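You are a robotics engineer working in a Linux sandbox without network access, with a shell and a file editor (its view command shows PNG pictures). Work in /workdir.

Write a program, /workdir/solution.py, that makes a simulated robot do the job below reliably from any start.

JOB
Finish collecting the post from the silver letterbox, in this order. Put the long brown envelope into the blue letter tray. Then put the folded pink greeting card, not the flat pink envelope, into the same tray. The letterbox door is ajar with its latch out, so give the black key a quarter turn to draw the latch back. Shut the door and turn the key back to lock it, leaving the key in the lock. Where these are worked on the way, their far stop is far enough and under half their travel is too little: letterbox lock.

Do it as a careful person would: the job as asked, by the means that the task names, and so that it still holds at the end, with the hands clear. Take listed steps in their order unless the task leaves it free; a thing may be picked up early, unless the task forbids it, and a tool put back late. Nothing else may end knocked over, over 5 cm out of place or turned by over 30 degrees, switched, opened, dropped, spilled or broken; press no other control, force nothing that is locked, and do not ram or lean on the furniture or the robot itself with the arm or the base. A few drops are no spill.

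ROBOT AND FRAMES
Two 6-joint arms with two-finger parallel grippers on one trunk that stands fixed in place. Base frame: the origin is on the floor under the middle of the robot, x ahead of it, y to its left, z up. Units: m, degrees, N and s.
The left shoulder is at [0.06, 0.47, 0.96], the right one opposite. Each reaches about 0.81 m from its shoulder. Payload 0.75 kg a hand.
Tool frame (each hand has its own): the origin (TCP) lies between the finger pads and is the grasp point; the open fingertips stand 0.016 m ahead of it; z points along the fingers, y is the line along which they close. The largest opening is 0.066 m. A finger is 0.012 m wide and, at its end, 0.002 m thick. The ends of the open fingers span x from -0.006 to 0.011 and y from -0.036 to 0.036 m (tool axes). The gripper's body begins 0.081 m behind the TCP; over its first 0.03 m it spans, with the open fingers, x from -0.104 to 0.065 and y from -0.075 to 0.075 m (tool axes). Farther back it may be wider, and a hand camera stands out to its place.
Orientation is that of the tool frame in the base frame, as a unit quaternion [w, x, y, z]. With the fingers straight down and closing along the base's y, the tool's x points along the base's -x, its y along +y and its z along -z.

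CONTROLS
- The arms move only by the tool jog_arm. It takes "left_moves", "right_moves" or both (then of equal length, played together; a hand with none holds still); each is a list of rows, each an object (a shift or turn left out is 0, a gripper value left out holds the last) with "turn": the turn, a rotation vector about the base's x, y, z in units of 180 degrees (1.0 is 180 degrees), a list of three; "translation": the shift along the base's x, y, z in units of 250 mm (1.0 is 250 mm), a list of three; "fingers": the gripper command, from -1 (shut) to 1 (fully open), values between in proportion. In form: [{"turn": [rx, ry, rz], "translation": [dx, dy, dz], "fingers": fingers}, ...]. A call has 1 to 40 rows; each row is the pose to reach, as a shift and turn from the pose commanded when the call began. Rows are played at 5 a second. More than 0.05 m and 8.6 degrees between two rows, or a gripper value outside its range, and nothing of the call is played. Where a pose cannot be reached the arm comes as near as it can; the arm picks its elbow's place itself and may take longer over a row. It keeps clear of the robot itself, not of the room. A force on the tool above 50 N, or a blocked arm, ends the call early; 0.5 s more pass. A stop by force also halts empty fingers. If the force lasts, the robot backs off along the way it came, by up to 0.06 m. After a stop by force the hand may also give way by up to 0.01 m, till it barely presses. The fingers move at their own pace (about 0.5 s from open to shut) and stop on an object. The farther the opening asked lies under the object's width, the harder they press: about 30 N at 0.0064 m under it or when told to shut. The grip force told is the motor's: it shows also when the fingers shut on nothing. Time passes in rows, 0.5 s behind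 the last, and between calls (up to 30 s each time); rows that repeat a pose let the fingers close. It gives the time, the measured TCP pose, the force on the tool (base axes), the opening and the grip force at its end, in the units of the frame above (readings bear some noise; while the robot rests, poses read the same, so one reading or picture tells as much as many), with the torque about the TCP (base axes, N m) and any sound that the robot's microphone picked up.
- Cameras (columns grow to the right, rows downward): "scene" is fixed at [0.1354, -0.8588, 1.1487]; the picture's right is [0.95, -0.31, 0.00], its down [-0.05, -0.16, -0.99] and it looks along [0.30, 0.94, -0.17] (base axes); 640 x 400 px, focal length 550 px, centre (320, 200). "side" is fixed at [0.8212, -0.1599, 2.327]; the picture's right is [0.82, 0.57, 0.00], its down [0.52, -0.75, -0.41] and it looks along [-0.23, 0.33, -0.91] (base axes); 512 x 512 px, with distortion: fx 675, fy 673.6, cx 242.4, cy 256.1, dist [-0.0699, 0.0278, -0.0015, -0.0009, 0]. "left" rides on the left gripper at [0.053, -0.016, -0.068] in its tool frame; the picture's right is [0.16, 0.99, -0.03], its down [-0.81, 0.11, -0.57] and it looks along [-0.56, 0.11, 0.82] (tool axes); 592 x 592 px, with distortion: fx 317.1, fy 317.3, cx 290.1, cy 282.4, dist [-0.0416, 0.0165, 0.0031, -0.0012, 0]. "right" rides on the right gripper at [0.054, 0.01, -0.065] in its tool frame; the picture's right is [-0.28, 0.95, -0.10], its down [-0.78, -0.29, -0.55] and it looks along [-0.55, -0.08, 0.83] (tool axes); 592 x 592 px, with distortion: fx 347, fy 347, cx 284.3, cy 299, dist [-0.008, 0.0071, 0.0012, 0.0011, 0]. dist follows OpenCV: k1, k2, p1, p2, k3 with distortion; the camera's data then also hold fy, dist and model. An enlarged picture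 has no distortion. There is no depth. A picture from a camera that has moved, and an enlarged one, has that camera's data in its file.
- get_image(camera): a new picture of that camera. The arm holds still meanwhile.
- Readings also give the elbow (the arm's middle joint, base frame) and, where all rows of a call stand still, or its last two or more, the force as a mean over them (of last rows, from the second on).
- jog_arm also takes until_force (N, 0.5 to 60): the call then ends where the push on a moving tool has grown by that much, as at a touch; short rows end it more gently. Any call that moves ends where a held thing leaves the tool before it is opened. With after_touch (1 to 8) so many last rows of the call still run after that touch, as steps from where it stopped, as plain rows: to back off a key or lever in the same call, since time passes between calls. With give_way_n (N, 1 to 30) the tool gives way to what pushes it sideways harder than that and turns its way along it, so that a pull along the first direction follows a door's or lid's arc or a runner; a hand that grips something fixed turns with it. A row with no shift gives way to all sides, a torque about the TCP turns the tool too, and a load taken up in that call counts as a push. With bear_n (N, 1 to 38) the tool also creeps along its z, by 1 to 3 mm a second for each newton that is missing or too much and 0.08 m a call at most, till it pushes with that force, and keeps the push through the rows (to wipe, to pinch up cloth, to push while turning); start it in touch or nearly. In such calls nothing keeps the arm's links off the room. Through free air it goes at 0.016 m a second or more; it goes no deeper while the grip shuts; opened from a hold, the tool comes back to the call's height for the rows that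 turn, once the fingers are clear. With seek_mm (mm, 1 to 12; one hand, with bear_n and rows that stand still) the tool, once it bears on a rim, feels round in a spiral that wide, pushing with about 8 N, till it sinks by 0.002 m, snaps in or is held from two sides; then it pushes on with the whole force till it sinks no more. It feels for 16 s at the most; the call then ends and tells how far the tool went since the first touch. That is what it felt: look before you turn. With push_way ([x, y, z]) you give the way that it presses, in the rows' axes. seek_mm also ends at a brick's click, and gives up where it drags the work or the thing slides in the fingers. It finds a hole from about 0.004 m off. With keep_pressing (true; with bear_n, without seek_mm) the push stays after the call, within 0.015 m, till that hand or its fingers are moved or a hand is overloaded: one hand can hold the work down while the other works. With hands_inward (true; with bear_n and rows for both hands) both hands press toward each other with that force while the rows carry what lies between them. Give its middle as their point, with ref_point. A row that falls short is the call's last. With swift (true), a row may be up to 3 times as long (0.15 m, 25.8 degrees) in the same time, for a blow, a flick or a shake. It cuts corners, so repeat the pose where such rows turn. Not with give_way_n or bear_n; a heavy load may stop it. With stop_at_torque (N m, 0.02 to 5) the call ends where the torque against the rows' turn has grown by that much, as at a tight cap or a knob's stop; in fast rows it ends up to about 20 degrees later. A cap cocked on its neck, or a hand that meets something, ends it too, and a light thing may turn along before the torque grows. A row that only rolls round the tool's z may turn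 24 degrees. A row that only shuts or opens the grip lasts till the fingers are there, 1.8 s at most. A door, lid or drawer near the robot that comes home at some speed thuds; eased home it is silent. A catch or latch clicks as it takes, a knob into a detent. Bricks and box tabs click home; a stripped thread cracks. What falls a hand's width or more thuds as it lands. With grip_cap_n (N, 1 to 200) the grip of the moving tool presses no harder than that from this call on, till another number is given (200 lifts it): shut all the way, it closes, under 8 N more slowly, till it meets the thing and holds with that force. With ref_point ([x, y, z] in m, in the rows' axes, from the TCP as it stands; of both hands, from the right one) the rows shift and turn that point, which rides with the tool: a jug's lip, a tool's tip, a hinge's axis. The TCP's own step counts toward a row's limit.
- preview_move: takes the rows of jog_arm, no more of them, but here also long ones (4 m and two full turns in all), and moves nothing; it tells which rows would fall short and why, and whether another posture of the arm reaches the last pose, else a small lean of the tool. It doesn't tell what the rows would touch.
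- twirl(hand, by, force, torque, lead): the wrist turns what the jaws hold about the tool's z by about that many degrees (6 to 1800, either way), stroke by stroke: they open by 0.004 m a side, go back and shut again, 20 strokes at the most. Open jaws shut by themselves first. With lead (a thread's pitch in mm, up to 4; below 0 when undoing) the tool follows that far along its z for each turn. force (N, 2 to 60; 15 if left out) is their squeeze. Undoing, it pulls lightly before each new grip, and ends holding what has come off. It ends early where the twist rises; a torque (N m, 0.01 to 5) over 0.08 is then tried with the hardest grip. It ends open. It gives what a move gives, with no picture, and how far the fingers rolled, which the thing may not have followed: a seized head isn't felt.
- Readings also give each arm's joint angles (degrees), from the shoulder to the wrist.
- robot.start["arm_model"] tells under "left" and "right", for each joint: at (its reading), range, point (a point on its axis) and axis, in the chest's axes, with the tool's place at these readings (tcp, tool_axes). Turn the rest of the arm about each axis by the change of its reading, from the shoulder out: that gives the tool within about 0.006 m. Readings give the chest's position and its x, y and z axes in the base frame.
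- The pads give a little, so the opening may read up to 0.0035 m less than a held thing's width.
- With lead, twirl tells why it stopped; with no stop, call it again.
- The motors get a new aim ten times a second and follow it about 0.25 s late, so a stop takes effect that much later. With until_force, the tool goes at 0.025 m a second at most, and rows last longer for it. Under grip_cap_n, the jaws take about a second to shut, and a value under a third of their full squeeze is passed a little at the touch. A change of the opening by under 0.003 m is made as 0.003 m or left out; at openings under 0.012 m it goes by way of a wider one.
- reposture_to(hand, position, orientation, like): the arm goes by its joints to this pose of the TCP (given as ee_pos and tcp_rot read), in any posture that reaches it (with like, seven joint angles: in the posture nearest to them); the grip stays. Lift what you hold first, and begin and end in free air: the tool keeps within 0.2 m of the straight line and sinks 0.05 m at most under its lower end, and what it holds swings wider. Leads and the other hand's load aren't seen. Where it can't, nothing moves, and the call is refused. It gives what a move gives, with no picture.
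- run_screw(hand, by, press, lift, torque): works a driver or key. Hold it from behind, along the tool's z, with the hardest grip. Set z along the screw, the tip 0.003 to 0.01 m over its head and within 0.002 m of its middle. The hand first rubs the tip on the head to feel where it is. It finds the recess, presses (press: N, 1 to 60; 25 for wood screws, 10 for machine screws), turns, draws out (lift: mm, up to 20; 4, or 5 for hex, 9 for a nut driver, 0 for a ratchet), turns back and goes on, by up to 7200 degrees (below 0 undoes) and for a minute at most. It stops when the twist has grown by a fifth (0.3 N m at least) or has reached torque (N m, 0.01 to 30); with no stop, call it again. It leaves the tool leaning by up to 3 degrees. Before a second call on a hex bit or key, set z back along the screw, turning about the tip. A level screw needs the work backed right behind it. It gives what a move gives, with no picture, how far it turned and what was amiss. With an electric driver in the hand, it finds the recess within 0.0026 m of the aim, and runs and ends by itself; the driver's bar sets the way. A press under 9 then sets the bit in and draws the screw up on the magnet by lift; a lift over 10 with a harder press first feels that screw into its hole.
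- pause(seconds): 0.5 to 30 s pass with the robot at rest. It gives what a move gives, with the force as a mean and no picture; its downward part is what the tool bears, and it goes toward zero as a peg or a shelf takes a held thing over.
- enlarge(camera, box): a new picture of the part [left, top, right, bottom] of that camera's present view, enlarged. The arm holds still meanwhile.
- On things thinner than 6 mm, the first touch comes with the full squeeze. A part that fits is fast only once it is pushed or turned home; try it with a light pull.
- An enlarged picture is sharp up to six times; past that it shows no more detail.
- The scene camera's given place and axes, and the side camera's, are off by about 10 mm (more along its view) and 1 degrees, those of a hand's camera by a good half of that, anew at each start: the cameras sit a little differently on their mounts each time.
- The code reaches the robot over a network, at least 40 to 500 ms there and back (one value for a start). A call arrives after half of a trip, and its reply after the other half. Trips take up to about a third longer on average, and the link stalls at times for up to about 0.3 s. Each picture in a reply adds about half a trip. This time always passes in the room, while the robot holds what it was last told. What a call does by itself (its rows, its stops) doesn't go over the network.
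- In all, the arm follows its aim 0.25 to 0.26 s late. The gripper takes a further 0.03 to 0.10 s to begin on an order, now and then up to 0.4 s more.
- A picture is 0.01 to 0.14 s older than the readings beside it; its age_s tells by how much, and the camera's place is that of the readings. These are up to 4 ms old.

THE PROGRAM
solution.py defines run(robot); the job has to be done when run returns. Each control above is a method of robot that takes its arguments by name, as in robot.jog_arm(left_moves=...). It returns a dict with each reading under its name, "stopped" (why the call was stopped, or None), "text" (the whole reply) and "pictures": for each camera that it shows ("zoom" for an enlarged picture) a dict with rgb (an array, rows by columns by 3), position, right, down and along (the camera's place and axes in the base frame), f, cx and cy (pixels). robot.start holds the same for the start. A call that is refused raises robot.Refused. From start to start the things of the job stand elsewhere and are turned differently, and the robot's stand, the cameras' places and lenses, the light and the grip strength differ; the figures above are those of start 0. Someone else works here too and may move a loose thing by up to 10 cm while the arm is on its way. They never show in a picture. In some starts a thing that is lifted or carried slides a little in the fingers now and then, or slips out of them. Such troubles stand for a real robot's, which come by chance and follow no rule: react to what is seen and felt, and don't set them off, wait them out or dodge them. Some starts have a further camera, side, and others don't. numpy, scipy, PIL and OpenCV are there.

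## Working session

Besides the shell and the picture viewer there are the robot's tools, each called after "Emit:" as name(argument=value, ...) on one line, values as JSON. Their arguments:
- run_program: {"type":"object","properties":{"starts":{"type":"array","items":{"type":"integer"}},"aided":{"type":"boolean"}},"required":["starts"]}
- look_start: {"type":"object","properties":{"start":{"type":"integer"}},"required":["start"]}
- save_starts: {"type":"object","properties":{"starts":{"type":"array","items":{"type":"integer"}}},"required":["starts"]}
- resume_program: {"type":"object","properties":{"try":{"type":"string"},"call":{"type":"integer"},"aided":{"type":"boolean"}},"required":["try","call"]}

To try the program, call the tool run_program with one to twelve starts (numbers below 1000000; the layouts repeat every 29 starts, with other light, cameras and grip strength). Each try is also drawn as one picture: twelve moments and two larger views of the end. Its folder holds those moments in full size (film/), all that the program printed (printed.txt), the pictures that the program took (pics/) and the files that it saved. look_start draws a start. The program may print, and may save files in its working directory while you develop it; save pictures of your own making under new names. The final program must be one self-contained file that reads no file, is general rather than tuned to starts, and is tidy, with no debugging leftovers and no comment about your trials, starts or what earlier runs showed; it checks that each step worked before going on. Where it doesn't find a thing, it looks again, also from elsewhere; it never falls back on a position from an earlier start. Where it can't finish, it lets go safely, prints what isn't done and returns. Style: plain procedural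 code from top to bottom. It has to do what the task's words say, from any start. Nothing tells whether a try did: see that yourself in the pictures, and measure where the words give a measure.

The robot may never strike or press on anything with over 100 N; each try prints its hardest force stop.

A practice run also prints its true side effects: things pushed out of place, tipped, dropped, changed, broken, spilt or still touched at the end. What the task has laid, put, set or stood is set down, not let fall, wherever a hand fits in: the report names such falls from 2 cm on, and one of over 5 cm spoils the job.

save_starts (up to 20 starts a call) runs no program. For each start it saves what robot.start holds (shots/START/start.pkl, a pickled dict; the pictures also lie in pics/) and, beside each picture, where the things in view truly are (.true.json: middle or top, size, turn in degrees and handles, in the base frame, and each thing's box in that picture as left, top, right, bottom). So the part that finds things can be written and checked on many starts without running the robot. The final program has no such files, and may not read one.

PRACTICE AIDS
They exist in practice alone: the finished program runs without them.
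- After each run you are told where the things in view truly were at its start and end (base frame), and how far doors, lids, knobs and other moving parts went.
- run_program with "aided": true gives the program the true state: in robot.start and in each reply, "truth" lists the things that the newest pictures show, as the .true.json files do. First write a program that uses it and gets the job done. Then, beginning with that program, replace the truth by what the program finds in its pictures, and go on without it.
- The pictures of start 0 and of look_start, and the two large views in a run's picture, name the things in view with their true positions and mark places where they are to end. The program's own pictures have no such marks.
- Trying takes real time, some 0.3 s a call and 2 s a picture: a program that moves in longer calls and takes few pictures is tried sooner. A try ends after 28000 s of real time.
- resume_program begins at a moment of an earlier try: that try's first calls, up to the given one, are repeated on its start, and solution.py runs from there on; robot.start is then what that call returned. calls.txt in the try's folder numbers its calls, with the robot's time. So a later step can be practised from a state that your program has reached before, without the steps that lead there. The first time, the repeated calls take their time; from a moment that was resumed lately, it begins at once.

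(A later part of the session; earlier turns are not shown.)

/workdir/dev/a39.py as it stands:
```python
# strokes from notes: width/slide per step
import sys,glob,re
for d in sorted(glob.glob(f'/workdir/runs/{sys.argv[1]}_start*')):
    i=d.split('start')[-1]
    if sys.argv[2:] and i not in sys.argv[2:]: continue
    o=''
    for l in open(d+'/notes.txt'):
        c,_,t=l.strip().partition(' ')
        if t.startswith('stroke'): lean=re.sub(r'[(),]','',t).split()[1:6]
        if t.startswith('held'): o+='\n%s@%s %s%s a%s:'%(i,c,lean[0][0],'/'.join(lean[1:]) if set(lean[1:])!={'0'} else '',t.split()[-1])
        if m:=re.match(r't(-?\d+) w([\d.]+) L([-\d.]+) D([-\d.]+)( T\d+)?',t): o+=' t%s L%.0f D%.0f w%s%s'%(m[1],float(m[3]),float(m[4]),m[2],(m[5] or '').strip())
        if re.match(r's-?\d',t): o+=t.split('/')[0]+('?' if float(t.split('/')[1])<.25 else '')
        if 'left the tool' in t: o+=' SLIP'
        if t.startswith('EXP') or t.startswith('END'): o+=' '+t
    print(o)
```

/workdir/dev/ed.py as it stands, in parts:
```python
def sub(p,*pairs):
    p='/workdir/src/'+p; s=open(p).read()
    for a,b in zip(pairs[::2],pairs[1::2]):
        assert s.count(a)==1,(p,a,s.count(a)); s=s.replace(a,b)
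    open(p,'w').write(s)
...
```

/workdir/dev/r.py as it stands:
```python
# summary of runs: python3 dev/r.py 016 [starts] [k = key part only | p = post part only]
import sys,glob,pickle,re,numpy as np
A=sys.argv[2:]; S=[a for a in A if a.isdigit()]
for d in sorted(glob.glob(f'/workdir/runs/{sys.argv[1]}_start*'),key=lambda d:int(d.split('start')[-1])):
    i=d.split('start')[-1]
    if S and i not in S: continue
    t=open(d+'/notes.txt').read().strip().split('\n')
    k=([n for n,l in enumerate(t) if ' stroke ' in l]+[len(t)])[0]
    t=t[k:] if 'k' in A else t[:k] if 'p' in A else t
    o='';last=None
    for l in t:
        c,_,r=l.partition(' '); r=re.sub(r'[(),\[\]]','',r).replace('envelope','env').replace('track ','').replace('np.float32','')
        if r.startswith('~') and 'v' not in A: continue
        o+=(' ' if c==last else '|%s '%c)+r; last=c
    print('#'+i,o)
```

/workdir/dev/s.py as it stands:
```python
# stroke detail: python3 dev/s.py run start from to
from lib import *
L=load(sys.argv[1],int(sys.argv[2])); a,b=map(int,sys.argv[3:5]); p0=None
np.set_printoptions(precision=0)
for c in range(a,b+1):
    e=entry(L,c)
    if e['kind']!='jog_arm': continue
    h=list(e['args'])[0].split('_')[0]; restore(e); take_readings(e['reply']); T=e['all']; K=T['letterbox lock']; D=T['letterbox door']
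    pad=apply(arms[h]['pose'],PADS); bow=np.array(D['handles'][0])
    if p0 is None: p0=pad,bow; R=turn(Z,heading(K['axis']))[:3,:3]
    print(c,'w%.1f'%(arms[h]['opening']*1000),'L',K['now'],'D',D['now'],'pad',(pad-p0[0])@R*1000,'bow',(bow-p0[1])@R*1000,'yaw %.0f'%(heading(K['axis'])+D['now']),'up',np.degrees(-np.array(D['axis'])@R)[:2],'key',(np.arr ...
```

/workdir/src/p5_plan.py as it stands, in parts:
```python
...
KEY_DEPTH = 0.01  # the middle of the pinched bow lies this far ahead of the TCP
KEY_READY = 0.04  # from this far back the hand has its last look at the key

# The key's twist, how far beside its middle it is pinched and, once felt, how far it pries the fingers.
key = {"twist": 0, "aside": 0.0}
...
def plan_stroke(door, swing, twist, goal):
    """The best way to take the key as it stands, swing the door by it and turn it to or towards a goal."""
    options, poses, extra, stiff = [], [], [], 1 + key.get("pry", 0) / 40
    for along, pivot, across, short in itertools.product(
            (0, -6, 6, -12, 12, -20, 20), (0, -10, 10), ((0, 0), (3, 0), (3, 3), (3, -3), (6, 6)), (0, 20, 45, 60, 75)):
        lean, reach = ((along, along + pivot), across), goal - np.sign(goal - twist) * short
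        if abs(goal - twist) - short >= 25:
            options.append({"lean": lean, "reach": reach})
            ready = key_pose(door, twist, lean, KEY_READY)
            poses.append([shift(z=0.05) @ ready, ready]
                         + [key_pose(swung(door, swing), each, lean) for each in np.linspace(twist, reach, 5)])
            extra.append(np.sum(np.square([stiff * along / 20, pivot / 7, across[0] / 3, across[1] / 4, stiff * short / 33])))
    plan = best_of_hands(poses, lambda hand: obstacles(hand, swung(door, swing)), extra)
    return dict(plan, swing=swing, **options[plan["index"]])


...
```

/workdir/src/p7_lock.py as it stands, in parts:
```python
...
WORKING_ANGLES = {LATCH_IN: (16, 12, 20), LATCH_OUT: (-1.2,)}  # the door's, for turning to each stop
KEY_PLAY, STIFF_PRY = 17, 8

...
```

```bash
cd /workdir && python3 dev/a39.py 047; cat dev/a40.py; python3 dev/a40.py 047 17 294 295 296 119 302
```

```text
119@72 l a0.0: t49 L15 D8 w7.1T1 t127 L90 D9 w7.8s-1
119@91 l a0.0: t-37 L-0 D0 w7.6T1s2 EXP job None -2,0 t2
119@114 l a0.0: t127 L90 D0 w7.8s-1
119@129 l a0.0: t-37 L-0 D0 w7.6T1s3
119@148 l a0.0: t127 L90 D0 w7.8s-1
119@163 l a0.0: t-37 L-0 D0 w7.6s4

17@55 l a0.0: t52 L10 D15 w9.9 t139 L90 D14 w11.9s2
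17@73 l a0.0: t-49 L-0 D0 w11.6s2 EXP job None -2,0 t2
17@98 l a0.0: t139 L90 D0 w11.9s1
17@115 l a0.0: t-49 L-0 D0 w11.6s1
17@135 l a0.0: t139 L90 D-0 w11.9s2
17@150 l a0.0: t-49 L-0 D0 w12.2s5

294@56 l a0.0: t52 L9 D16 w9.6T1 t140 L90 D16 w11.4s-1
294@83 r6/-4/3/0 a0.0: t-50 L-0 D0 w10.9s-3 EXP job None -3,0 t2
294@106 r a0.0: t140 L90 D0 w11.4s3
294@121 r a0.0: SLIPs-12
294@141 l-20/-20/3/-3 a-1.0: t-9 L46 D0 w13.0s0
294@160 r6/6/3/3 a-1.0: t-50 L-0 D0 w10.9s-1
294@182 r6/-4/3/3 a-1.0: t140 L90 D0 w11.2s9
294@199 r6/-4/3/3 a-1.0: t-50 L-0 D0 w10.9s1

295@82 l a0.0: t55 L19 D14 w7.0T2 t129 L90 D15 w7.8s-5
295@107 r0/-10/3/0 a0.0: SLIPs-28
295@125 l-12/-12/0/0 a-1.0: t2 L46 D0 w9.0s4
295@144 l-20/-30/3/0 a-1.0: t2 L43 D0 w7.5s6
295@167 r6/6/6/6 a-1.0: t-39 L-0 D0 w8.1T4s2 EXP job None -2,0 t2
295@189 r0/0/3/0 a-1.0: t129 L90 D-0 w7.9s1
295@205 r0/0/3/3 a-1.0: t-39 L-0 D0 w8.1T1s-0
295@225 r-6/-6/3/0 a-1.0: t129 L90 D1 w8.1s5
295@240 r6/-4/6/6 a-1.0: t-39 L19 D-0 w2.7 SLIPs-29

296@65 r a0.0: t55 L29 D10 w5.0T1 t75 L50 D11 w4.9 t95 L69 D11 w5.0 t115 L89 D11 w4.9s1
296@83 r-6/-6/0/0 a0.0: t41 L69 D0 w5.3 t21 L49 D0 w5.5 t1 L29 D-0 w5.5 t-19 L11 D0 w5.6 t-31 L-0 D-0 w5.7s1 EXP job None -3,0 t2
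296@111 r-6/-6/0/0 a0.0: t58 L32 D0 w4.9 t78 L52 D0 w5.0 t98 L71 D0 w5.0 t117 L90 D0 w5.3s0
296@135 r-12/-12/0/0 a0.0: t38 L66 D0 w5.5 t18 L46 D0 w5.5 t-2 L26 D0 w5.5 t-22 L6 D0 w5.5s0
296@164 r-20/-20/0/0 a0.0: t55 L24 D0 w6.0 t75 L46 D0 w5.7 t95 L67 D2 w5.5 t115 L88 D3 w5.5s-1
296@184 r-20/-20/0/0 a0.0: t35 L64 D0 w5.5 t15 L42 D0 w5.5 t-5 L23 D0 w5.5 t-11 L16 D0 w5.5s-1
296@218 r-20/-20/3/0 a0.0: t-27 L8 D0 w6.7s-2
296@238 r-20/-20/3/0 a0.0: t-27 L6 D0 w6.3T1s-0

302@75 l a0.0: t49 L27 D14 w4.3 t69 L48 D14 w4.3 t89 L67 D14 w4.3 t109 L87 D14 w4.3s-3
302@103 r a0.0: t38 L60 D-0 w4.3 t18 L40 D0 w4.3 t-2 L20 D-0 w4.3 t-22 L-0 D-0 w4.3s-0 EXP job None -3,-1 t2
302@129 r a0.0: t55 L34 D-0 w4.2 t75 L54 D-0 w4.2 t95 L74 D-0 w4.2 t114 L90 D-0 w4.5s0
302@148 r a0.0: t41 L63 D-0 w4.5 t21 L43 D0 w4.3 t1 L23 D-0 w4.5 t-19 L4 D-0 w4.5s-1
302@173 r a0.0: t58 L38 D-0 w4.2 t78 L57 D0 w4.2 t98 L77 D-0 w4.2 t114 L90 D0 w4.5s1
302@192 r a0.0: t38 L60 D-0 w4.5 t18 L40 D-0 w4.5 t-2 L20 D-0 w4.5 t-22 L0 D-0 w4.5s5
# calls in which the box moved: python3 dev/a40.py run start
from lib import *
for i in sys.argv[2:]:
    L=load(sys.argv[1],int(i)); p=None; o=''
    for e in L:
        if e['kind']=='note' or 'letterbox lock' not in e['truth']: continue
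        T=e['all']; K=T['letterbox lock']; D=T['letterbox door']; y=heading(K['axis'])+D['now']
        c=np.array(D['pivot'])-turn(Z,y)[:3,:3]@BOX_HINGE
        if p is not None and (np.linalg.norm((c-p[0])[:2])>0.006 or abs(y-p[1])>3.5):
            h=list(e['args'])[0].split('_')[0] if e['kind']=='jog_arm' else e['args'].get('hand','left')
            o+=' |%d w%.0f %s y%+.0f D%.0f'%(e['call'],e['reply'].get(h+'_grip_width',0)*1000,((c-p[0])@turn(Z,y)[:3,:3]*1000)[:2].round().astype(int),y-p[1],D['now'])
        p=c,y
    print(i,o.replace('[ ','[').replace('  ',' '))
17 
294  |85 w11 [1 3] y+5 D0 |123 w0 [6 9] y-3 D-0 |143 w13 [-3 0] y+4 D0 |201 w11 [1 2] y+5 D0
295  |108 w4 [5 5] y+1 D-0 |109 w0 [33 16] y-15 D2 |127 w9 [-7 5] y+9 D0 |146 w8 [-15 19] y+20 D0 |169 w8 [-13  9] y+8 D0 |207 w8 [-4 3] y+6 D0 |240 w4 [-4 3] y+4 D0 |242 w3 [-5 29] y+20 D-0 |243 w0 [11 19] y-0 D0
296  |85 w5 [-2 2] y+4 D0 |137 w6 [-2 2] y+6 D0 |186 w6 [0 4] y+5 D0
119 
302 
```

```bash
cd /workdir && cat dev/s2.sh; sh dev/s2.sh 047 295 103 111; sh dev/s2.sh 047 294 118 124; sh dev/s2.sh 047 295 237 244; python3 dev/r.py 047 295 k | cut -c1-2500
```

```text
python3 /workdir/dev/s.py "$@" | sed 's/key \[[^]]*\]//; s/\. / /g; s/\.\]/]/g; s/  */ /g; s/\[ /[/g; s/kyaw [-0-9]* //; s/-0\([] ]\)/0\1/g'
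103 w34.7 L 90.0 D 13.7 pad [0 0 0] bow [0 0 0] yaw 1 up [0 0] hyaw 1 91
104 w34.7 L 90.0 D 13.7 pad [0 0 0] bow [0 0 0] yaw 1 up [0 0] hyaw 1 91
105 w34.7 L 90.0 D 13.7 pad [0 -1 -1] bow [0 0 0] yaw 1 up [0 0] hyaw 1 91
106 w34.7 L 90.0 D 13.7 pad [-1 -2 -4] bow [0 0 0] yaw 1 up [0 0] hyaw 1 91
107 w4.2 L 90.0 D 13.9 pad [-1 -3 -5] bow [-1 -2 0] yaw 2 up [0 0] hyaw 0 92
108 w4.2 L 90.0 D -0.0 pad [38 2 -6] bow [38 3 0] yaw 3 up [0 0] hyaw 2 92
109 w0.0 L 82.6 D 2.3 pad [42 -1 -8] bow [49 34 0] yaw -12 up [0 0] hyaw 18 83
111 w16.0 L 82.6 D 2.3 pad [42 -1 -9] bow [49 34 0] yaw -12 up [0 0] hyaw 19 83
119 w34.6 L 90.0 D 0.2 pad [0 0 0] bow [0 0 0] yaw 7 up [0 0] hyaw 0 91
120 w34.6 L 90.0 D 0.2 pad [34 1 1] bow [0 0 0] yaw 7 up [0 0] hyaw 1 91
121 w4.4 L 90.0 D 0.2 pad [35 2 0] bow [0 0 0] yaw 7 up [0 0] hyaw 1 94
122 w4.4 L 90.0 D -0.0 pad [37 1 0] bow [2 0 0] yaw 7 up [0 0] hyaw 1 94
123 w0.0 L 90.0 D -0.0 pad [41 0 4] bow [5 13 0] yaw 4 up [0 0] hyaw 6 90
238 w35.0 L 90.0 D 0.1 pad [0 0 0] bow [0 0 0] yaw 34 up [0 0] hyaw 6 91
239 w35.0 L 90.0 D 0.1 pad [35 6 -2] bow [0 0 0] yaw 34 up [0 0] hyaw 6 91
240 w4.3 L 90.0 D 0.0 pad [35 6 -2] bow [0 1 0] yaw 38 up [0 0] hyaw 2 91
241 w4.3 L 90.0 D -0.0 pad [40 5 -2] bow [5 0 0] yaw 39 up [0 0] hyaw 3 91
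242 w2.7 L 18.7 D -0.0 pad [46 0 3] bow [11 9 0] yaw 59 up [0 0] hyaw -18 20
243 w0.0 L 18.7 D 0.0 pad [45 4 3] bow [12 32 0] yaw 58 up [0 0] hyaw -17 20
#295 |71 stroke left 0 0 0 0 145 0.6 ajar 25.0|73 door 0.9 5 -5 -7 0 0 0 chi2 BOX 25.5 4.4 L0.0 D25.0 stroke left 0 0 0 0 145 0.8 ajar 25.5|76 door 0.88 2 3 -3 0 0 1 chi2 KEY 3 18 L0.0 D25.0|82 held 0.0043 0.0|84 t55 w7.0 L19.0 D13.6 T2|85 t129 w7.8 L90.0 D14.9|90 door 0.89 -2 1 0 -1 1 -1 chi0 KEY 90 16 L90.0 D13.7 s-5/1 stroke right 0 -10 3 0 -43 4.0 ajar 15.9|94 door 0.91 2 1 -4 1 0 0 chi1 BOX 14.0 4.1 L90.0 D13.7 stroke right 0 -10 3 0 -23 4.7 ajar 14.0|97 door 0.9 -3 2 0 0 1 0 chi0 KEY 93 16 L90.0 D13.7|107 held 0.0042 0.0|108 heard: thud|109 STOP stopped in row 6 right hand: the held thing left the tool; the commanded pose is now the measured one ASTRAY   54.   68.   61. -115.   57.   45.   53.   67.   62. -119.   55.   23. |114 door 0.16 -1 60 -16 5 6 -5 door 0.17 3 64 -14 4 7 -4 door 0.17 11 71 -7 1 14 -2 door 0.21 -31 75 -30 12 1 -34 door 0.24 -64 16 -53 -6 7 5 door 0.18 -39 -71 -44 0 -17 -12 door 0.25 -64 18 -54 -6 8 5 door 0.84 22 26 -2 0 0 -17 chi0 KEY 75 26 L82.6 D2.3 s-28/1 stroke left -6 -6 3 0 -23 2.7 ajar 0.1|118 door 0.91 2 -4 -4 0 0 -1 chi1 BOX 3.0 10.4 L82.6 D2.3 stroke left -12 -12 0 0 2 5.2 ajar 3.0|121 door 0.87 0 1 0 0 0 1 chi0 KEY 84 16 L82.6 D2.3|125 held 0.0043 -1.0|127 t2 w9.0 L45.5 D0.0|132 door 0.87 1 -2 0 -1 1 7 chi0 KEY 42 14 L43.0 D0.2 s4/1 stroke left -20 -20 3 0 2 7.5 ajar 0.7|134 door 0.91 1 0 -4 0 0 0 chi1 BOX 1.0 14.5 L43.0 D0.2 stroke left -20 -30 3 0 2 9.6 ajar 1.0|137 door 0.87 2 1 0 0 1 1 chi0 KEY 45 14 L43.0 D0.2|144 held 0.0043 -1.0|146 t2 w7.5 L42.7 D0.0|151 door 0.56 -4 1 1 -3 6 3 door 0.91 2 1 0 0 1 16 chi0 KEY 42 12 L42.0 D-0.0 s6/1 stroke right 6 -4 3 3 -43 4.8 ajar 0.5|152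 ASTRAY -39. -19.  87. -56.   1.   3. -14. -53.  89. -23.  76.  -5. "m can't take that pose from this posture; short by 0.006 m and 2.0 degrees"|156 door 0.92 2 -1 -1 0 0 0 chi1 BOX 0.0 33.3 L42.0 D-0.0 stroke right 6 6 6 6 -43 7.3 ajar 0.0|161 door 0.88 -3 4 0 0 0 1 chi0 KEY 42 18 L42.0 D-0.0|167 held 0.0046 -1.0|169 t-39 w8.1 L-0.0 D0.2 T4|178 door 0.89 6 4 -1 0 0 10 chi0 KEY 0 14 L0.0 D0.1 s2/1 stroke right 6 6 0 0 -43 1.1 ajar 0.1|180 door 0.91 2 -1 -1 0 0 0 chi0 BOX -0.5 7.7 L0.0 D0.1 EXP job None -20 t2 stroke right 0 -10 3 0 133 3.8 ajar -0.5|182 door 0.89 1 0 -2 0 0 1 chi0 BOX 0.0 28.9 L0.1 D0.1 stroke right 0 0 3 0 133 2.0 ajar 0.0|185 door 0.89 -2 2 1 0 0 -1 chi0 KEY 3 14 L0.1 D0.1|189 held 0.0043 -1.0|191 t129 w7.9 L90.0 D-0.0|196 door 0.91 1 1 2 0 0 0 chi0 KEY 93 14 L90.0 D0.0 s1/1 stroke right 0 0 3 0 -43 2.0 ajar 0.1|198 door 
```

```bash
cd /workdir && python3 - <<'E'
import sys; sys.path.insert(0,'dev')
from ed import *
sub('p5_plan.py','''        if abs(goal - twist) - short >= 25:''','''        if not short or abs(reach - twist) > KEY_PLAY + key.get("pry", 0) + 20:''',
'''KEY_READY = 0.04  # from this far back the hand has its last look at the key
''','''KEY_READY = 0.04  # from this far back the hand has its last look at the key
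KEY_PLAY = 17  # the key turns this far before the lock follows
''')
sub('p7_lock.py','KEY_PLAY, STIFF_PRY = 17, 8','STIFF_PRY = 8  # a lock that twists the bow this far between the fingers is stiff')
E
sh dev/b.sh; cat dev/a24.py
```

```text
from lib import *
from multiprocessing import Pool
def one(i):
    scene.clear(); s=set_true(i); scene.pop('card'); scene.pop('envelope'); d=scene['door']; o=[]
    for a,sw,t,g in ((0,13,0,145),(0,9,0,145),(0,5,0,145),(15,0,0,145),(9,19,90,-55)):
        p=plan_stroke(swung(d,a),sw,t,g); o.append('%5.1f %s %4d %-8s|'%(min(p['cost'],999),p['hand'][0],p['reach'],' '.join(map(str,np.ravel(p['lean'])))))
    return '%2d '%i+' '.join(o)
if __name__=='__main__':
    print('\n'.join(Pool(2).map(one,list(map(int,sys.argv[1:])) or range(29))))
```

Emit:
run_program(starts=[300,301,303,304,305,306,307,308,309], aided=true)

```text
start 300: the program ran to its end; ended at 257 s after 104 calls; force stops 0; side effects: none; picture: runs/048_start300/film.png
truly, at the start (base frame, m): brown envelope middle [0.483, 0.452, 0.94], turned -50.0 degrees; in tray middle [0.161, 0.649, 0.7], turned 159.0 degrees; greeting card middle [0.267, 0.201, 0.738], turned -93.0 degrees; letterbox lock middle [0.454, 0.326, 0.802], turned to 0.0 degrees (shut 0.0, open 90.0); letterbox door middle [0.431, 0.384, 0.797], turned to 25.0 degrees (shut 0.0, open 112.0); black key middle [0.438, 0.329, 0.801], turned 15.0 degrees; letterbox middle [0.493, 0.426, 0.805], turned -50.0 degrees
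truly, at the end (base frame, m): brown envelope middle [0.144, 0.607, 0.674], turned -114.0 degrees; in tray middle [0.161, 0.649, 0.7], turned 159.0 degrees; greeting card middle [0.146, 0.595, 0.7], turned 169.0 degrees; letterbox lock middle [0.517, 0.364, 0.802], turned to 0.0 degrees (shut 0.0, open 90.0); letterbox door middle [0.47, 0.405, 0.797], turned to 0.0 degrees (shut 0.0, open 112.0)
truly, parts that move: letterbox lock turns from 0 (shut) to 90 (open) degrees: 0 at the start, 0 to 89.3 on the way, 0 at the end; letterbox door turns from 0 (shut) to 112 (open) degrees: 25 at the start, -0 to 25 on the way, 0 at the end

start 301: the program ran to its end; ended at 268 s after 105 calls; force stops 0; side effects: none; picture: runs/048_start301/film.png
truly, at the start (base frame, m): brown envelope middle [0.451, 0.504, 0.971], turned -46.0 degrees; in tray middle [0.126, 0.671, 0.722], turned 59.0 degrees; greeting card middle [0.302, 0.224, 0.762], turned -99.0 degrees; letterbox lock middle [0.429, 0.371, 0.828], turned to 0.0 degrees (shut 0.0, open 90.0); letterbox door middle [0.402, 0.429, 0.823], turned to 25.0 degrees (shut 0.0, open 112.0); black key middle [0.413, 0.373, 0.828], turned 19.0 degrees; letterbox middle [0.463, 0.478, 0.831], turned -46.0 degrees
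truly, at the end (base frame, m): brown envelope middle [0.169, 0.665, 0.695], turned -44.0 degrees; in tray middle [0.126, 0.671, 0.722], turned 59.0 degrees; greeting card middle [0.13, 0.672, 0.723], turned 65.0 degrees; letterbox lock middle [0.488, 0.408, 0.827], turned to 3.2 degrees (shut 0.0, open 90.0); letterbox door middle [0.436, 0.447, 0.823], turned to 0.1 degrees (shut 0.0, open 112.0); letterbox middle [0.465, 0.478, 0.831], turned -43.0 degrees; black key middle [0.472, 0.402, 0.828], turned 48.0 degrees
truly, parts that move: letterbox lock turns from 0 (shut) to 90 (open) degrees: 0 at the start, 0 to 90 on the way, 3.2 at the end; letterbox door turns from 0 (shut) to 112 (open) degrees: 25 at the start, -0 to 25 on the way, 0.1 at the end

start 303: the program ran to its end; ended at 288 s after 119 calls; force stops 0; side effects: none; picture: runs/048_start303/film.png
truly, at the start (base frame, m): brown envelope middle [0.636, 0.047, 0.986], turned -89.0 degrees; in tray middle [0.453, 0.402, 0.732], turned 167.0 degrees; greeting card middle [0.252, -0.246, 0.773], turned -144.0 degrees; letterbox lock middle [0.527, -0.038, 0.84], turned to 0.0 degrees (shut 0.0, open 90.0); letterbox door middle [0.548, 0.024, 0.835], turned to 25.0 degrees (shut 0.0, open 112.0); black key middle [0.516, -0.025, 0.839], turned -24.0 degrees; letterbox middle [0.627, 0.018, 0.843], turned -89.0 degrees
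truly, at the end (base frame, m): brown envelope middle [0.453, 0.39, 0.705], turned -101.0 degrees; in tray middle [0.453, 0.402, 0.732], turned 167.0 degrees; greeting card middle [0.407, 0.351, 0.733], turned -54.0 degrees; letterbox lock middle [0.603, -0.052, 0.84], turned to 0.0 degrees (shut 0.0, open 90.0); letterbox door middle [0.589, 0.012, 0.835], turned to -0.0 degrees (shut 0.0, open 112.0)
truly, parts that move: letterbox lock turns from 0 (shut) to 90 (open) degrees: 0 at the start, 0 to 90 on the way, 0 at the end; letterbox door turns from 0 (shut) to 112 (open) degrees: 25 at the start, -0 to 25 on the way, -0 at the end

start 304: the program ran to its end; ended at 296 s after 122 calls; force stops 0; side effects: none; picture: runs/048_start304/film.png
truly, at the start (base frame, m): brown envelope middle [0.622, 0.107, 0.967], turned -85.0 degrees; in tray middle [0.454, 0.379, 0.716], turned -21.0 degrees; greeting card middle [0.312, -0.049, 0.756], turned -119.0 degrees; letterbox lock middle [0.521, 0.016, 0.822], turned to 0.0 degrees (shut 0.0, open 90.0); letterbox door middle [0.537, 0.079, 0.817], turned to 25.0 degrees (shut 0.0, open 112.0); black key middle [0.51, 0.028, 0.822], turned -20.0 degrees; letterbox middle [0.615, 0.078, 0.825], turned -85.0 degrees
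truly, at the end (base frame, m): brown envelope middle [0.477, 0.421, 0.689], turned 69.0 degrees; in tray middle [0.454, 0.379, 0.716], turned -21.0 degrees; greeting card middle [0.403, 0.322, 0.716], turned -44.0 degrees; letterbox lock middle [0.596, 0.012, 0.822], turned to 0.1 degrees (shut 0.0, open 90.0); letterbox door middle [0.578, 0.074, 0.817], turned to 0.1 degrees (shut 0.0, open 112.0)
truly, parts that move: letterbox lock turns from 0 (shut) to 90 (open) degrees: 0 at the start, 0 to 90 on the way, 0.1 at the end; letterbox door turns from 0 (shut) to 112 (open) degrees: 25 at the start, -0 to 25 on the way, 0.1 at the end; cabinet door turns from 0 (shut) to 115 (open) degrees: 0 at the start, 0 to 0 on the way, 0 at the end

start 305: the program ran to its end; ended at 284 s after 126 calls; force stops 0; side effects: none; picture: runs/048_start305/film.png
truly, at the start (base frame, m): brown envelope middle [0.622, -0.025, 0.935], turned -94.0 degrees; in tray middle [0.609, 0.285, 0.692], turned 17.0 degrees; greeting card middle [0.394, -0.35, 0.731], turned -87.0 degrees; letterbox lock middle [0.512, -0.096, 0.795], turned to 0.0 degrees (shut 0.0, open 90.0); letterbox door middle [0.536, -0.038, 0.79], turned to 25.0 degrees (shut 0.0, open 112.0); black key middle [0.502, -0.082, 0.795], turned -29.0 degrees; letterbox middle [0.611, -0.051, 0.798], turned -94.0 degrees
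truly, at the end (base frame, m): brown envelope middle [0.618, 0.26, 0.666], turned -74.0 degrees; in tray middle [0.609, 0.285, 0.692], turned 17.0 degrees; greeting card middle [0.642, 0.255, 0.692], turned -141.0 degrees; letterbox lock middle [0.58, -0.108, 0.795], turned to 0.0 degrees (shut 0.0, open 90.0); letterbox door middle [0.576, -0.045, 0.79], turned to 0.1 degrees (shut 0.0, open 112.0)
truly, parts that move: letterbox lock turns from 0 (shut) to 90 (open) degrees: 0 at the start, 0 to 90 on the way, 0 at the end; letterbox door turns from 0 (shut) to 112 (open) degrees: 25 at the start, -0 to 25 on the way, 0.1 at the end; letter scale tare button slides from 0 (shut) to 2 (open) mm: -0 at the start, -0 to -0 on the way, -0 at the end

start 306: the program ran to its end; ended at 297 s after 113 calls; force stops 0; side effects: none; picture: runs/048_start306/film.png
truly, at the start (base frame, m): brown envelope middle [0.462, 0.457, 0.961], turned -47.0 degrees; in tray middle [0.18, 0.657, 0.712], turned -161.0 degrees; greeting card middle [0.444, 0.122, 0.751], turned -46.0 degrees; letterbox lock middle [0.438, 0.324, 0.817], turned to 0.0 degrees (shut 0.0, open 90.0); letterbox door middle [0.412, 0.383, 0.812], turned to 25.0 degrees (shut 0.0, open 112.0); black key middle [0.421, 0.327, 0.817], turned 18.0 degrees; letterbox middle [0.474, 0.43, 0.82], turned -47.0 degrees
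truly, at the end (base frame, m): brown envelope middle [0.219, 0.62, 0.685], turned -70.0 degrees; in tray middle [0.18, 0.657, 0.712], turned -161.0 degrees; greeting card middle [0.201, 0.648, 0.712], turned -144.0 degrees; letterbox lock middle [0.493, 0.362, 0.817], turned to 0.1 degrees (shut 0.0, open 90.0); letterbox door middle [0.444, 0.403, 0.812], turned to 0.0 degrees (shut 0.0, open 112.0)
truly, parts that move: letterbox lock turns from 0 (shut) to 90 (open) degrees: 0 at the start, 0 to 90 on the way, 0.1 at the end; letterbox door turns from 0 (shut) to 112 (open) degrees: 25 at the start, -0 to 25 on the way, 0 at the end

start 307: the program ran to its end; ended at 212 s after 94 calls; force stops 0; side effects: none; picture: runs/048_start307/film.png
truly, at the start (base frame, m): brown envelope middle [0.65, 0.167, 1.058], turned -85.0 degrees; in tray middle [0.621, 0.439, 0.784], turned -103.0 degrees; greeting card middle [0.349, -0.098, 0.829], turned -117.0 degrees; letterbox lock middle [0.541, 0.066, 0.9], turned to 0.0 degrees (shut 0.0, open 90.0); letterbox door middle [0.558, 0.135, 0.895], turned to 25.0 degrees (shut 0.0, open 112.0); black key middle [0.528, 0.079, 0.9], turned -20.0 degrees
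truly, at the end (base frame, m): brown envelope middle [0.629, 0.468, 0.755], turned -13.0 degrees; in tray middle [0.621, 0.439, 0.784], turned -103.0 degrees; greeting card middle [0.611, 0.408, 0.785], turned 24.0 degrees; letterbox lock middle [0.612, 0.061, 0.9], turned to 0.0 degrees (shut 0.0, open 90.0); letterbox door middle [0.598, 0.13, 0.895], turned to 0.0 degrees (shut 0.0, open 112.0)
truly, parts that move: letterbox lock turns from 0 (shut) to 90 (open) degrees: 0 at the start, 0 to 90 on the way, 0 at the end; letterbox door turns from 0 (shut) to 112 (open) degrees: 25 at the start, -0 to 25 on the way, 0 at the end

start 308: the program ran to its end; ended at 235 s after 100 calls; force stops 0; side effects: none; picture: runs/048_start308/film.png
truly, at the start (base frame, m): brown envelope middle [0.653, 0.058, 1.048], turned -95.0 degrees; in tray middle [0.438, 0.385, 0.778], turned 84.0 degrees; greeting card middle [0.347, -0.135, 0.821], turned 101.0 degrees; letterbox lock middle [0.528, -0.021, 0.892], turned to 0.0 degrees (shut 0.0, open 90.0); letterbox door middle [0.557, 0.043, 0.887], turned to 25.0 degrees (shut 0.0, open 112.0); black key middle [0.518, -0.005, 0.892], turned -30.0 degrees
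truly, at the end (base frame, m): brown envelope middle [0.466, 0.374, 0.748], turned -7.0 degrees; in tray middle [0.438, 0.385, 0.778], turned 84.0 degrees; greeting card middle [0.513, 0.363, 0.778], turned -134.0 degrees; letterbox lock middle [0.599, -0.038, 0.892], turned to 0.0 degrees (shut 0.0, open 90.0); letterbox door middle [0.592, 0.031, 0.887], turned to 0.1 degrees (shut 0.0, open 112.0)
truly, parts that move: letterbox lock turns from 0 (shut) to 90 (open) degrees: 0 at the start, 0 to 90 on the way, 0 at the end; letterbox door turns from 0 (shut) to 112 (open) degrees: 25 at the start, -0 to 25 on the way, 0.1 at the end

start 309: the program ran to its end; ended at 244 s after 106 calls; force stops 0; side effects: none; picture: runs/048_start309/film.png
truly, at the start (base frame, m): brown envelope middle [0.631, 0.071, 0.963], turned -86.0 degrees; in tray middle [0.523, 0.375, 0.713], turned -86.0 degrees; greeting card middle [0.408, -0.135, 0.753], turned 83.0 degrees; letterbox lock middle [0.529, -0.018, 0.819], turned to 0.0 degrees (shut 0.0, open 90.0); letterbox door middle [0.545, 0.044, 0.814], turned to 25.0 degrees (shut 0.0, open 112.0); black key middle [0.517, -0.006, 0.819], turned -21.0 degrees; letterbox middle [0.623, 0.043, 0.822], turned -86.0 degrees
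truly, at the end (base frame, m): brown envelope middle [0.572, 0.378, 0.686], turned 4.0 degrees; in tray middle [0.523, 0.375, 0.713], turned -86.0 degrees; greeting card middle [0.564, 0.376, 0.713], turned -97.0 degrees; letterbox lock middle [0.604, -0.022, 0.819], turned to 0.0 degrees (shut 0.0, open 90.0); letterbox door middle [0.585, 0.039, 0.814], turned to 0.2 degrees (shut 0.0, open 112.0)
truly, parts that move: letterbox lock turns from 0 (shut) to 90 (open) degrees: 0 at the start, 0 to 90 on the way, 0 at the end; letterbox door turns from 0 (shut) to 112 (open) degrees: 25 at the start, -0 to 25 on the way, 0.2 at the end
```

Emit:
run_program(starts=[310,311,312,313,314,315,316,317,318], aided=true)

```text
start 310: the program ran to its end; ended at 262 s after 101 calls; force stops 0; side effects: none; picture: runs/049_start310/film.png
truly, at the start (base frame, m): brown envelope middle [0.455, 0.5, 0.986], turned -43.0 degrees; in tray middle [0.181, 0.651, 0.732], turned -55.0 degrees; greeting card middle [0.426, 0.215, 0.773], turned -37.0 degrees; letterbox lock middle [0.44, 0.363, 0.84], turned to 0.0 degrees (shut 0.0, open 90.0); letterbox door middle [0.41, 0.421, 0.835], turned to 25.0 degrees (shut 0.0, open 112.0); letterbox middle [0.469, 0.473, 0.843], turned -43.0 degrees; black key middle [0.423, 0.365, 0.84], turned 22.0 degrees
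truly, at the end (base frame, m): brown envelope middle [0.168, 0.642, 0.705], turned -132.0 degrees; in tray middle [0.181, 0.651, 0.732], turned -55.0 degrees; greeting card middle [0.233, 0.649, 0.733], turned -3.0 degrees; letterbox lock middle [0.495, 0.402, 0.84], turned to 0.0 degrees (shut 0.0, open 90.0); letterbox door middle [0.441, 0.44, 0.835], turned to 0.2 degrees (shut 0.0, open 112.0); letterbox middle [0.47, 0.473, 0.843], turned -41.0 degrees; black key middle [0.478, 0.396, 0.84], turned 46.0 degrees
truly, parts that move: letterbox lock turns from 0 (shut) to 90 (open) degrees: 0 at the start, 0 to 90 on the way, 0 at the end; letterbox door turns from 0 (shut) to 112 (open) degrees: 25 at the start, -0 to 25 on the way, 0.2 at the end

start 311: the program ran to its end; ended at 264 s after 116 calls; force stops 0; side effects: none; picture: runs/049_start311/film.png
truly, at the start (base frame, m): brown envelope middle [0.637, -0.042, 0.94], turned -94.0 degrees; in tray middle [0.528, 0.304, 0.701], turned 33.0 degrees; greeting card middle [0.39, -0.176, 0.739], turned -9.0 degrees; letterbox lock middle [0.528, -0.112, 0.802], turned to 0.0 degrees (shut 0.0, open 90.0); letterbox door middle [0.552, -0.055, 0.798], turned to 25.0 degrees (shut 0.0, open 112.0); black key middle [0.519, -0.098, 0.802], turned -29.0 degrees
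truly, at the end (base frame, m): brown envelope middle [0.552, 0.274, 0.675], turned -45.0 degrees; in tray middle [0.529, 0.304, 0.701], turned 33.0 degrees; greeting card middle [0.541, 0.241, 0.701], turned 2.0 degrees; letterbox lock middle [0.597, -0.128, 0.802], turned to 0.1 degrees (shut 0.0, open 90.0); letterbox door middle [0.592, -0.066, 0.798], turned to 0.2 degrees (shut 0.0, open 112.0)
truly, parts that move: letterbox lock turns from 0 (shut) to 90 (open) degrees: 0 at the start, 0 to 90 on the way, 0.1 at the end; letterbox door turns from 0 (shut) to 112 (open) degrees: 25 at the start, -0 to 25 on the way, 0.2 at the end; cabinet door turns from 0 (shut) to 115 (open) degrees: 0 at the start, 0 to 0 on the way, 0 at the end

start 312: the program ran to its end; ended at 252 s after 101 calls; force stops 0; side effects: none; picture: runs/049_start312/film.png
truly, at the start (base frame, m): brown envelope middle [0.684, -0.396, 1.074], turned -96.0 degrees; in tray middle [0.562, -0.038, 0.799], turned -47.0 degrees; greeting card middle [0.424, -0.786, 0.844], turned -17.0 degrees; letterbox lock middle [0.556, -0.474, 0.916], turned to 0.0 degrees (shut 0.0, open 90.0); letterbox door middle [0.586, -0.41, 0.91], turned to 25.0 degrees (shut 0.0, open 112.0); black key middle [0.546, -0.459, 0.915], turned -31.0 degrees
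truly, at the end (base frame, m): brown envelope middle [0.595, -0.017, 0.77], turned 14.0 degrees; in tray middle [0.562, -0.038, 0.799], turned -47.0 degrees; greeting card middle [0.632, 0.018, 0.8], turned -54.0 degrees; letterbox lock middle [0.635, -0.492, 0.916], turned to 0.0 degrees (shut 0.0, open 90.0); letterbox door middle [0.629, -0.421, 0.91], turned to 0.0 degrees (shut 0.0, open 112.0); black key middle [0.619, -0.483, 0.915], turned 0.0 degrees
truly, parts that move: letterbox lock turns from 0 (shut) to 90 (open) degrees: 0 at the start, 0 to 90 on the way, 0 at the end; letterbox door turns from 0 (shut) to 112 (open) degrees: 25 at the start, -0 to 25 on the way, 0 at the end; letter scale tare button slides from 0 (shut) to 2 (open) mm: -0 at the start, -0 to -0 on the way, -0 at the end

start 313: the program ran to its end; ended at 182 s after 93 calls; force stops 0; side effects: none; picture: runs/049_start313/film.png
truly, at the start (base frame, m): brown envelope middle [0.667, 0.157, 1.08], turned -89.0 degrees; in tray middle [0.421, 0.373, 0.801], turned 6.0 degrees; greeting card middle [0.303, -0.191, 0.846], turned 76.0 degrees; letterbox lock middle [0.548, 0.061, 0.919], turned to 0.0 degrees (shut 0.0, open 90.0); letterbox door middle [0.57, 0.13, 0.914], turned to 25.0 degrees (shut 0.0, open 112.0); black key middle [0.536, 0.076, 0.919], turned -24.0 degrees
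truly, at the end (base frame, m): brown envelope middle [0.415, 0.347, 0.771], turned -99.0 degrees; in tray middle [0.421, 0.373, 0.801], turned 6.0 degrees; greeting card middle [0.441, 0.33, 0.801], turned 80.0 degrees; letterbox lock middle [0.625, 0.049, 0.919], turned to 0.0 degrees (shut 0.0, open 90.0); letterbox door middle [0.613, 0.12, 0.914], turned to 0.0 degrees (shut 0.0, open 112.0)
truly, parts that move: letterbox lock turns from 0 (shut) to 90 (open) degrees: 0 at the start, 0 to 90 on the way, 0 at the end; letterbox door turns from 0 (shut) to 112 (open) degrees: 25 at the start, -0 to 25 on the way, 0 at the end

start 314: the program ran to its end; ended at 288 s after 122 calls; force stops 0; side effects: none; picture: runs/049_start314/film.png
truly, at the start (base frame, m): brown envelope middle [0.664, -0.078, 0.95], turned -92.0 degrees; in tray middle [0.525, 0.284, 0.706], turned 85.0 degrees; greeting card middle [0.304, -0.286, 0.745], turned 95.0 degrees; letterbox lock middle [0.555, -0.154, 0.809], turned to 0.0 degrees (shut 0.0, open 90.0); letterbox door middle [0.578, -0.095, 0.805], turned to 25.0 degrees (shut 0.0, open 112.0); black key middle [0.546, -0.14, 0.809], turned -27.0 degrees; letterbox middle [0.653, -0.104, 0.812], turned -92.0 degrees
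truly, at the end (base frame, m): brown envelope middle [0.56, 0.274, 0.679], turned -6.0 degrees; in tray middle [0.525, 0.284, 0.706], turned 85.0 degrees; greeting card middle [0.55, 0.282, 0.707], turned -120.0 degrees; letterbox lock middle [0.628, -0.167, 0.809], turned to 0.7 degrees (shut 0.0, open 90.0); letterbox door middle [0.619, -0.105, 0.805], turned to 0.2 degrees (shut 0.0, open 112.0)
truly, parts that move: letterbox lock turns from 0 (shut) to 90 (open) degrees: 0 at the start, 0 to 90 on the way, 0.7 at the end; letterbox door turns from 0 (shut) to 112 (open) degrees: 25 at the start, -0 to 25 on the way, 0.2 at the end

start 315: the program ran to its end; ended at 253 s after 114 calls; force stops 0; side effects: none; picture: runs/049_start315/film.png
truly, at the start (base frame, m): brown envelope middle [0.67, -0.081, 0.939], turned -85.0 degrees; in tray middle [0.582, 0.216, 0.696], turned -152.0 degrees; greeting card middle [0.446, -0.282, 0.735], turned 81.0 degrees; letterbox lock middle [0.572, -0.168, 0.799], turned to 0.0 degrees (shut 0.0, open 90.0); letterbox door middle [0.587, -0.108, 0.795], turned to 25.0 degrees (shut 0.0, open 112.0); black key middle [0.561, -0.157, 0.799], turned -20.0 degrees
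truly, at the end (base frame, m): brown envelope middle [0.59, 0.206, 0.67], turned -75.0 degrees; in tray middle [0.582, 0.216, 0.696], turned -152.0 degrees; greeting card middle [0.591, 0.219, 0.697], turned -154.0 degrees; letterbox lock middle [0.642, -0.176, 0.8], turned to 0.0 degrees (shut 0.0, open 90.0); letterbox door middle [0.626, -0.115, 0.795], turned to 0.2 degrees (shut 0.0, open 112.0)
truly, parts that move: letterbox lock turns from 0 (shut) to 90 (open) degrees: 0 at the start, 0 to 90 on the way, 0 at the end; letterbox door turns from 0 (shut) to 112 (open) degrees: 25 at the start, -0 to 25 on the way, 0.2 at the end

start 316: the program ran to its end; ended at 262 s after 118 calls; force stops 0; side effects: none; picture: runs/049_start316/film.png
truly, at the start (base frame, m): brown envelope middle [0.636, -0.134, 0.948], turned -93.0 degrees; in tray middle [0.516, 0.169, 0.702], turned 178.0 degrees; greeting card middle [0.369, -0.207, 0.741], turned 25.0 degrees; letterbox lock middle [0.525, -0.207, 0.806], turned to 0.0 degrees (shut 0.0, open 90.0); letterbox door middle [0.549, -0.149, 0.801], turned to 25.0 degrees (shut 0.0, open 112.0); black key middle [0.515, -0.194, 0.806], turned -28.0 degrees
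truly, at the end (base frame, m): brown envelope middle [0.509, 0.132, 0.675], turned -104.0 degrees; in tray middle [0.516, 0.169, 0.702], turned 178.0 degrees; greeting card middle [0.518, 0.088, 0.702], turned -176.0 degrees; letterbox lock middle [0.598, -0.228, 0.805], turned to 7.4 degrees (shut 0.0, open 90.0); letterbox door middle [0.588, -0.165, 0.801], turned to 0.1 degrees (shut 0.0, open 112.0)
truly, parts that move: letterbox lock turns from 0 (shut) to 90 (open) degrees: 0 at the start, 0 to 86.3 on the way, 7.4 at the end; letterbox door turns from 0 (shut) to 112 (open) degrees: 25 at the start, -0 to 25 on the way, 0.1 at the end

start 317: the program ran to its end; ended at 265 s after 108 calls; force stops 0; side effects: none; picture: runs/049_start317/film.png
truly, at the start (base frame, m): brown envelope middle [0.448, 0.499, 0.957], turned -46.0 degrees; in tray middle [0.153, 0.638, 0.71], turned 79.0 degrees; greeting card middle [0.492, 0.233, 0.75], turned 78.0 degrees; letterbox lock middle [0.426, 0.368, 0.815], turned to 0.0 degrees (shut 0.0, open 90.0); letterbox door middle [0.4, 0.425, 0.81], turned to 25.0 degrees (shut 0.0, open 112.0)
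truly, at the end (base frame, m): brown envelope middle [0.15, 0.67, 0.684], turned 168.0 degrees; in tray middle [0.153, 0.638, 0.71], turned 79.0 degrees; greeting card middle [0.067, 0.623, 0.711], turned -33.0 degrees; letterbox lock middle [0.484, 0.405, 0.815], turned to 0.0 degrees (shut 0.0, open 90.0); letterbox door middle [0.433, 0.443, 0.81], turned to 0.0 degrees (shut 0.0, open 112.0); letterbox middle [0.462, 0.474, 0.818], turned -43.0 degrees
truly, parts that move: letterbox lock turns from 0 (shut) to 90 (open) degrees: 0 at the start, 0 to 90 on the way, 0 at the end; letterbox door turns from 0 (shut) to 112 (open) degrees: 25 at the start, -0 to 25 on the way, 0 at the end

start 318: the program ran to its end; ended at 273 s after 117 calls; force stops 0; side effects: none; picture: runs/049_start318/film.png
truly, at the start (base frame, m): brown envelope middle [0.621, -0.247, 1.051], turned -135.0 degrees; in tray middle [0.657, 0.212, 0.779], turned -4.0 degrees; greeting card middle [0.335, -0.13, 0.823], turned -111.0 degrees; letterbox lock middle [0.474, -0.228, 0.894], turned to 0.0 degrees (shut 0.0, open 90.0); letterbox door middle [0.537, -0.197, 0.889], turned to 25.0 degrees (shut 0.0, open 112.0); desk lamp plug middle [0.338, -0.943, 0.912], turned -135.0 degrees; desk lamp middle [0.061, -0.842, 0.978], turned -135.0 degrees; letter scale tare button middle [0.171, -0.744, 0.764], slid to -0.0 (shut 0.0, open 0.002); letter scale middle [0.271, -0.764, 0.754], turned -135.0 degrees
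truly, at the end (base frame, m): brown envelope middle [0.655, 0.259, 0.749], turned 82.0 degrees; in tray middle [0.657, 0.212, 0.779], turned -4.0 degrees; greeting card middle [0.618, 0.151, 0.779], turned -45.0 degrees; letterbox door middle [0.559, -0.231, 0.889], turned to -0.0 degrees (shut 0.0, open 112.0); black key middle [0.51, -0.269, 0.894], turned -44.0 degrees
truly, parts that move: letterbox lock turns from 0 (shut) to 90 (open) degrees: 0 at the start, 0 to 90 on the way, 0 at the end; letterbox door turns from 0 (shut) to 112 (open) degrees: 25 at the start, -0 to 25 on the way, -0 at the end; letter scale tare button slides from 0 (shut) to 2 (open) mm: -0 at the start, -0 to -0 on the way, -0 at the end
```

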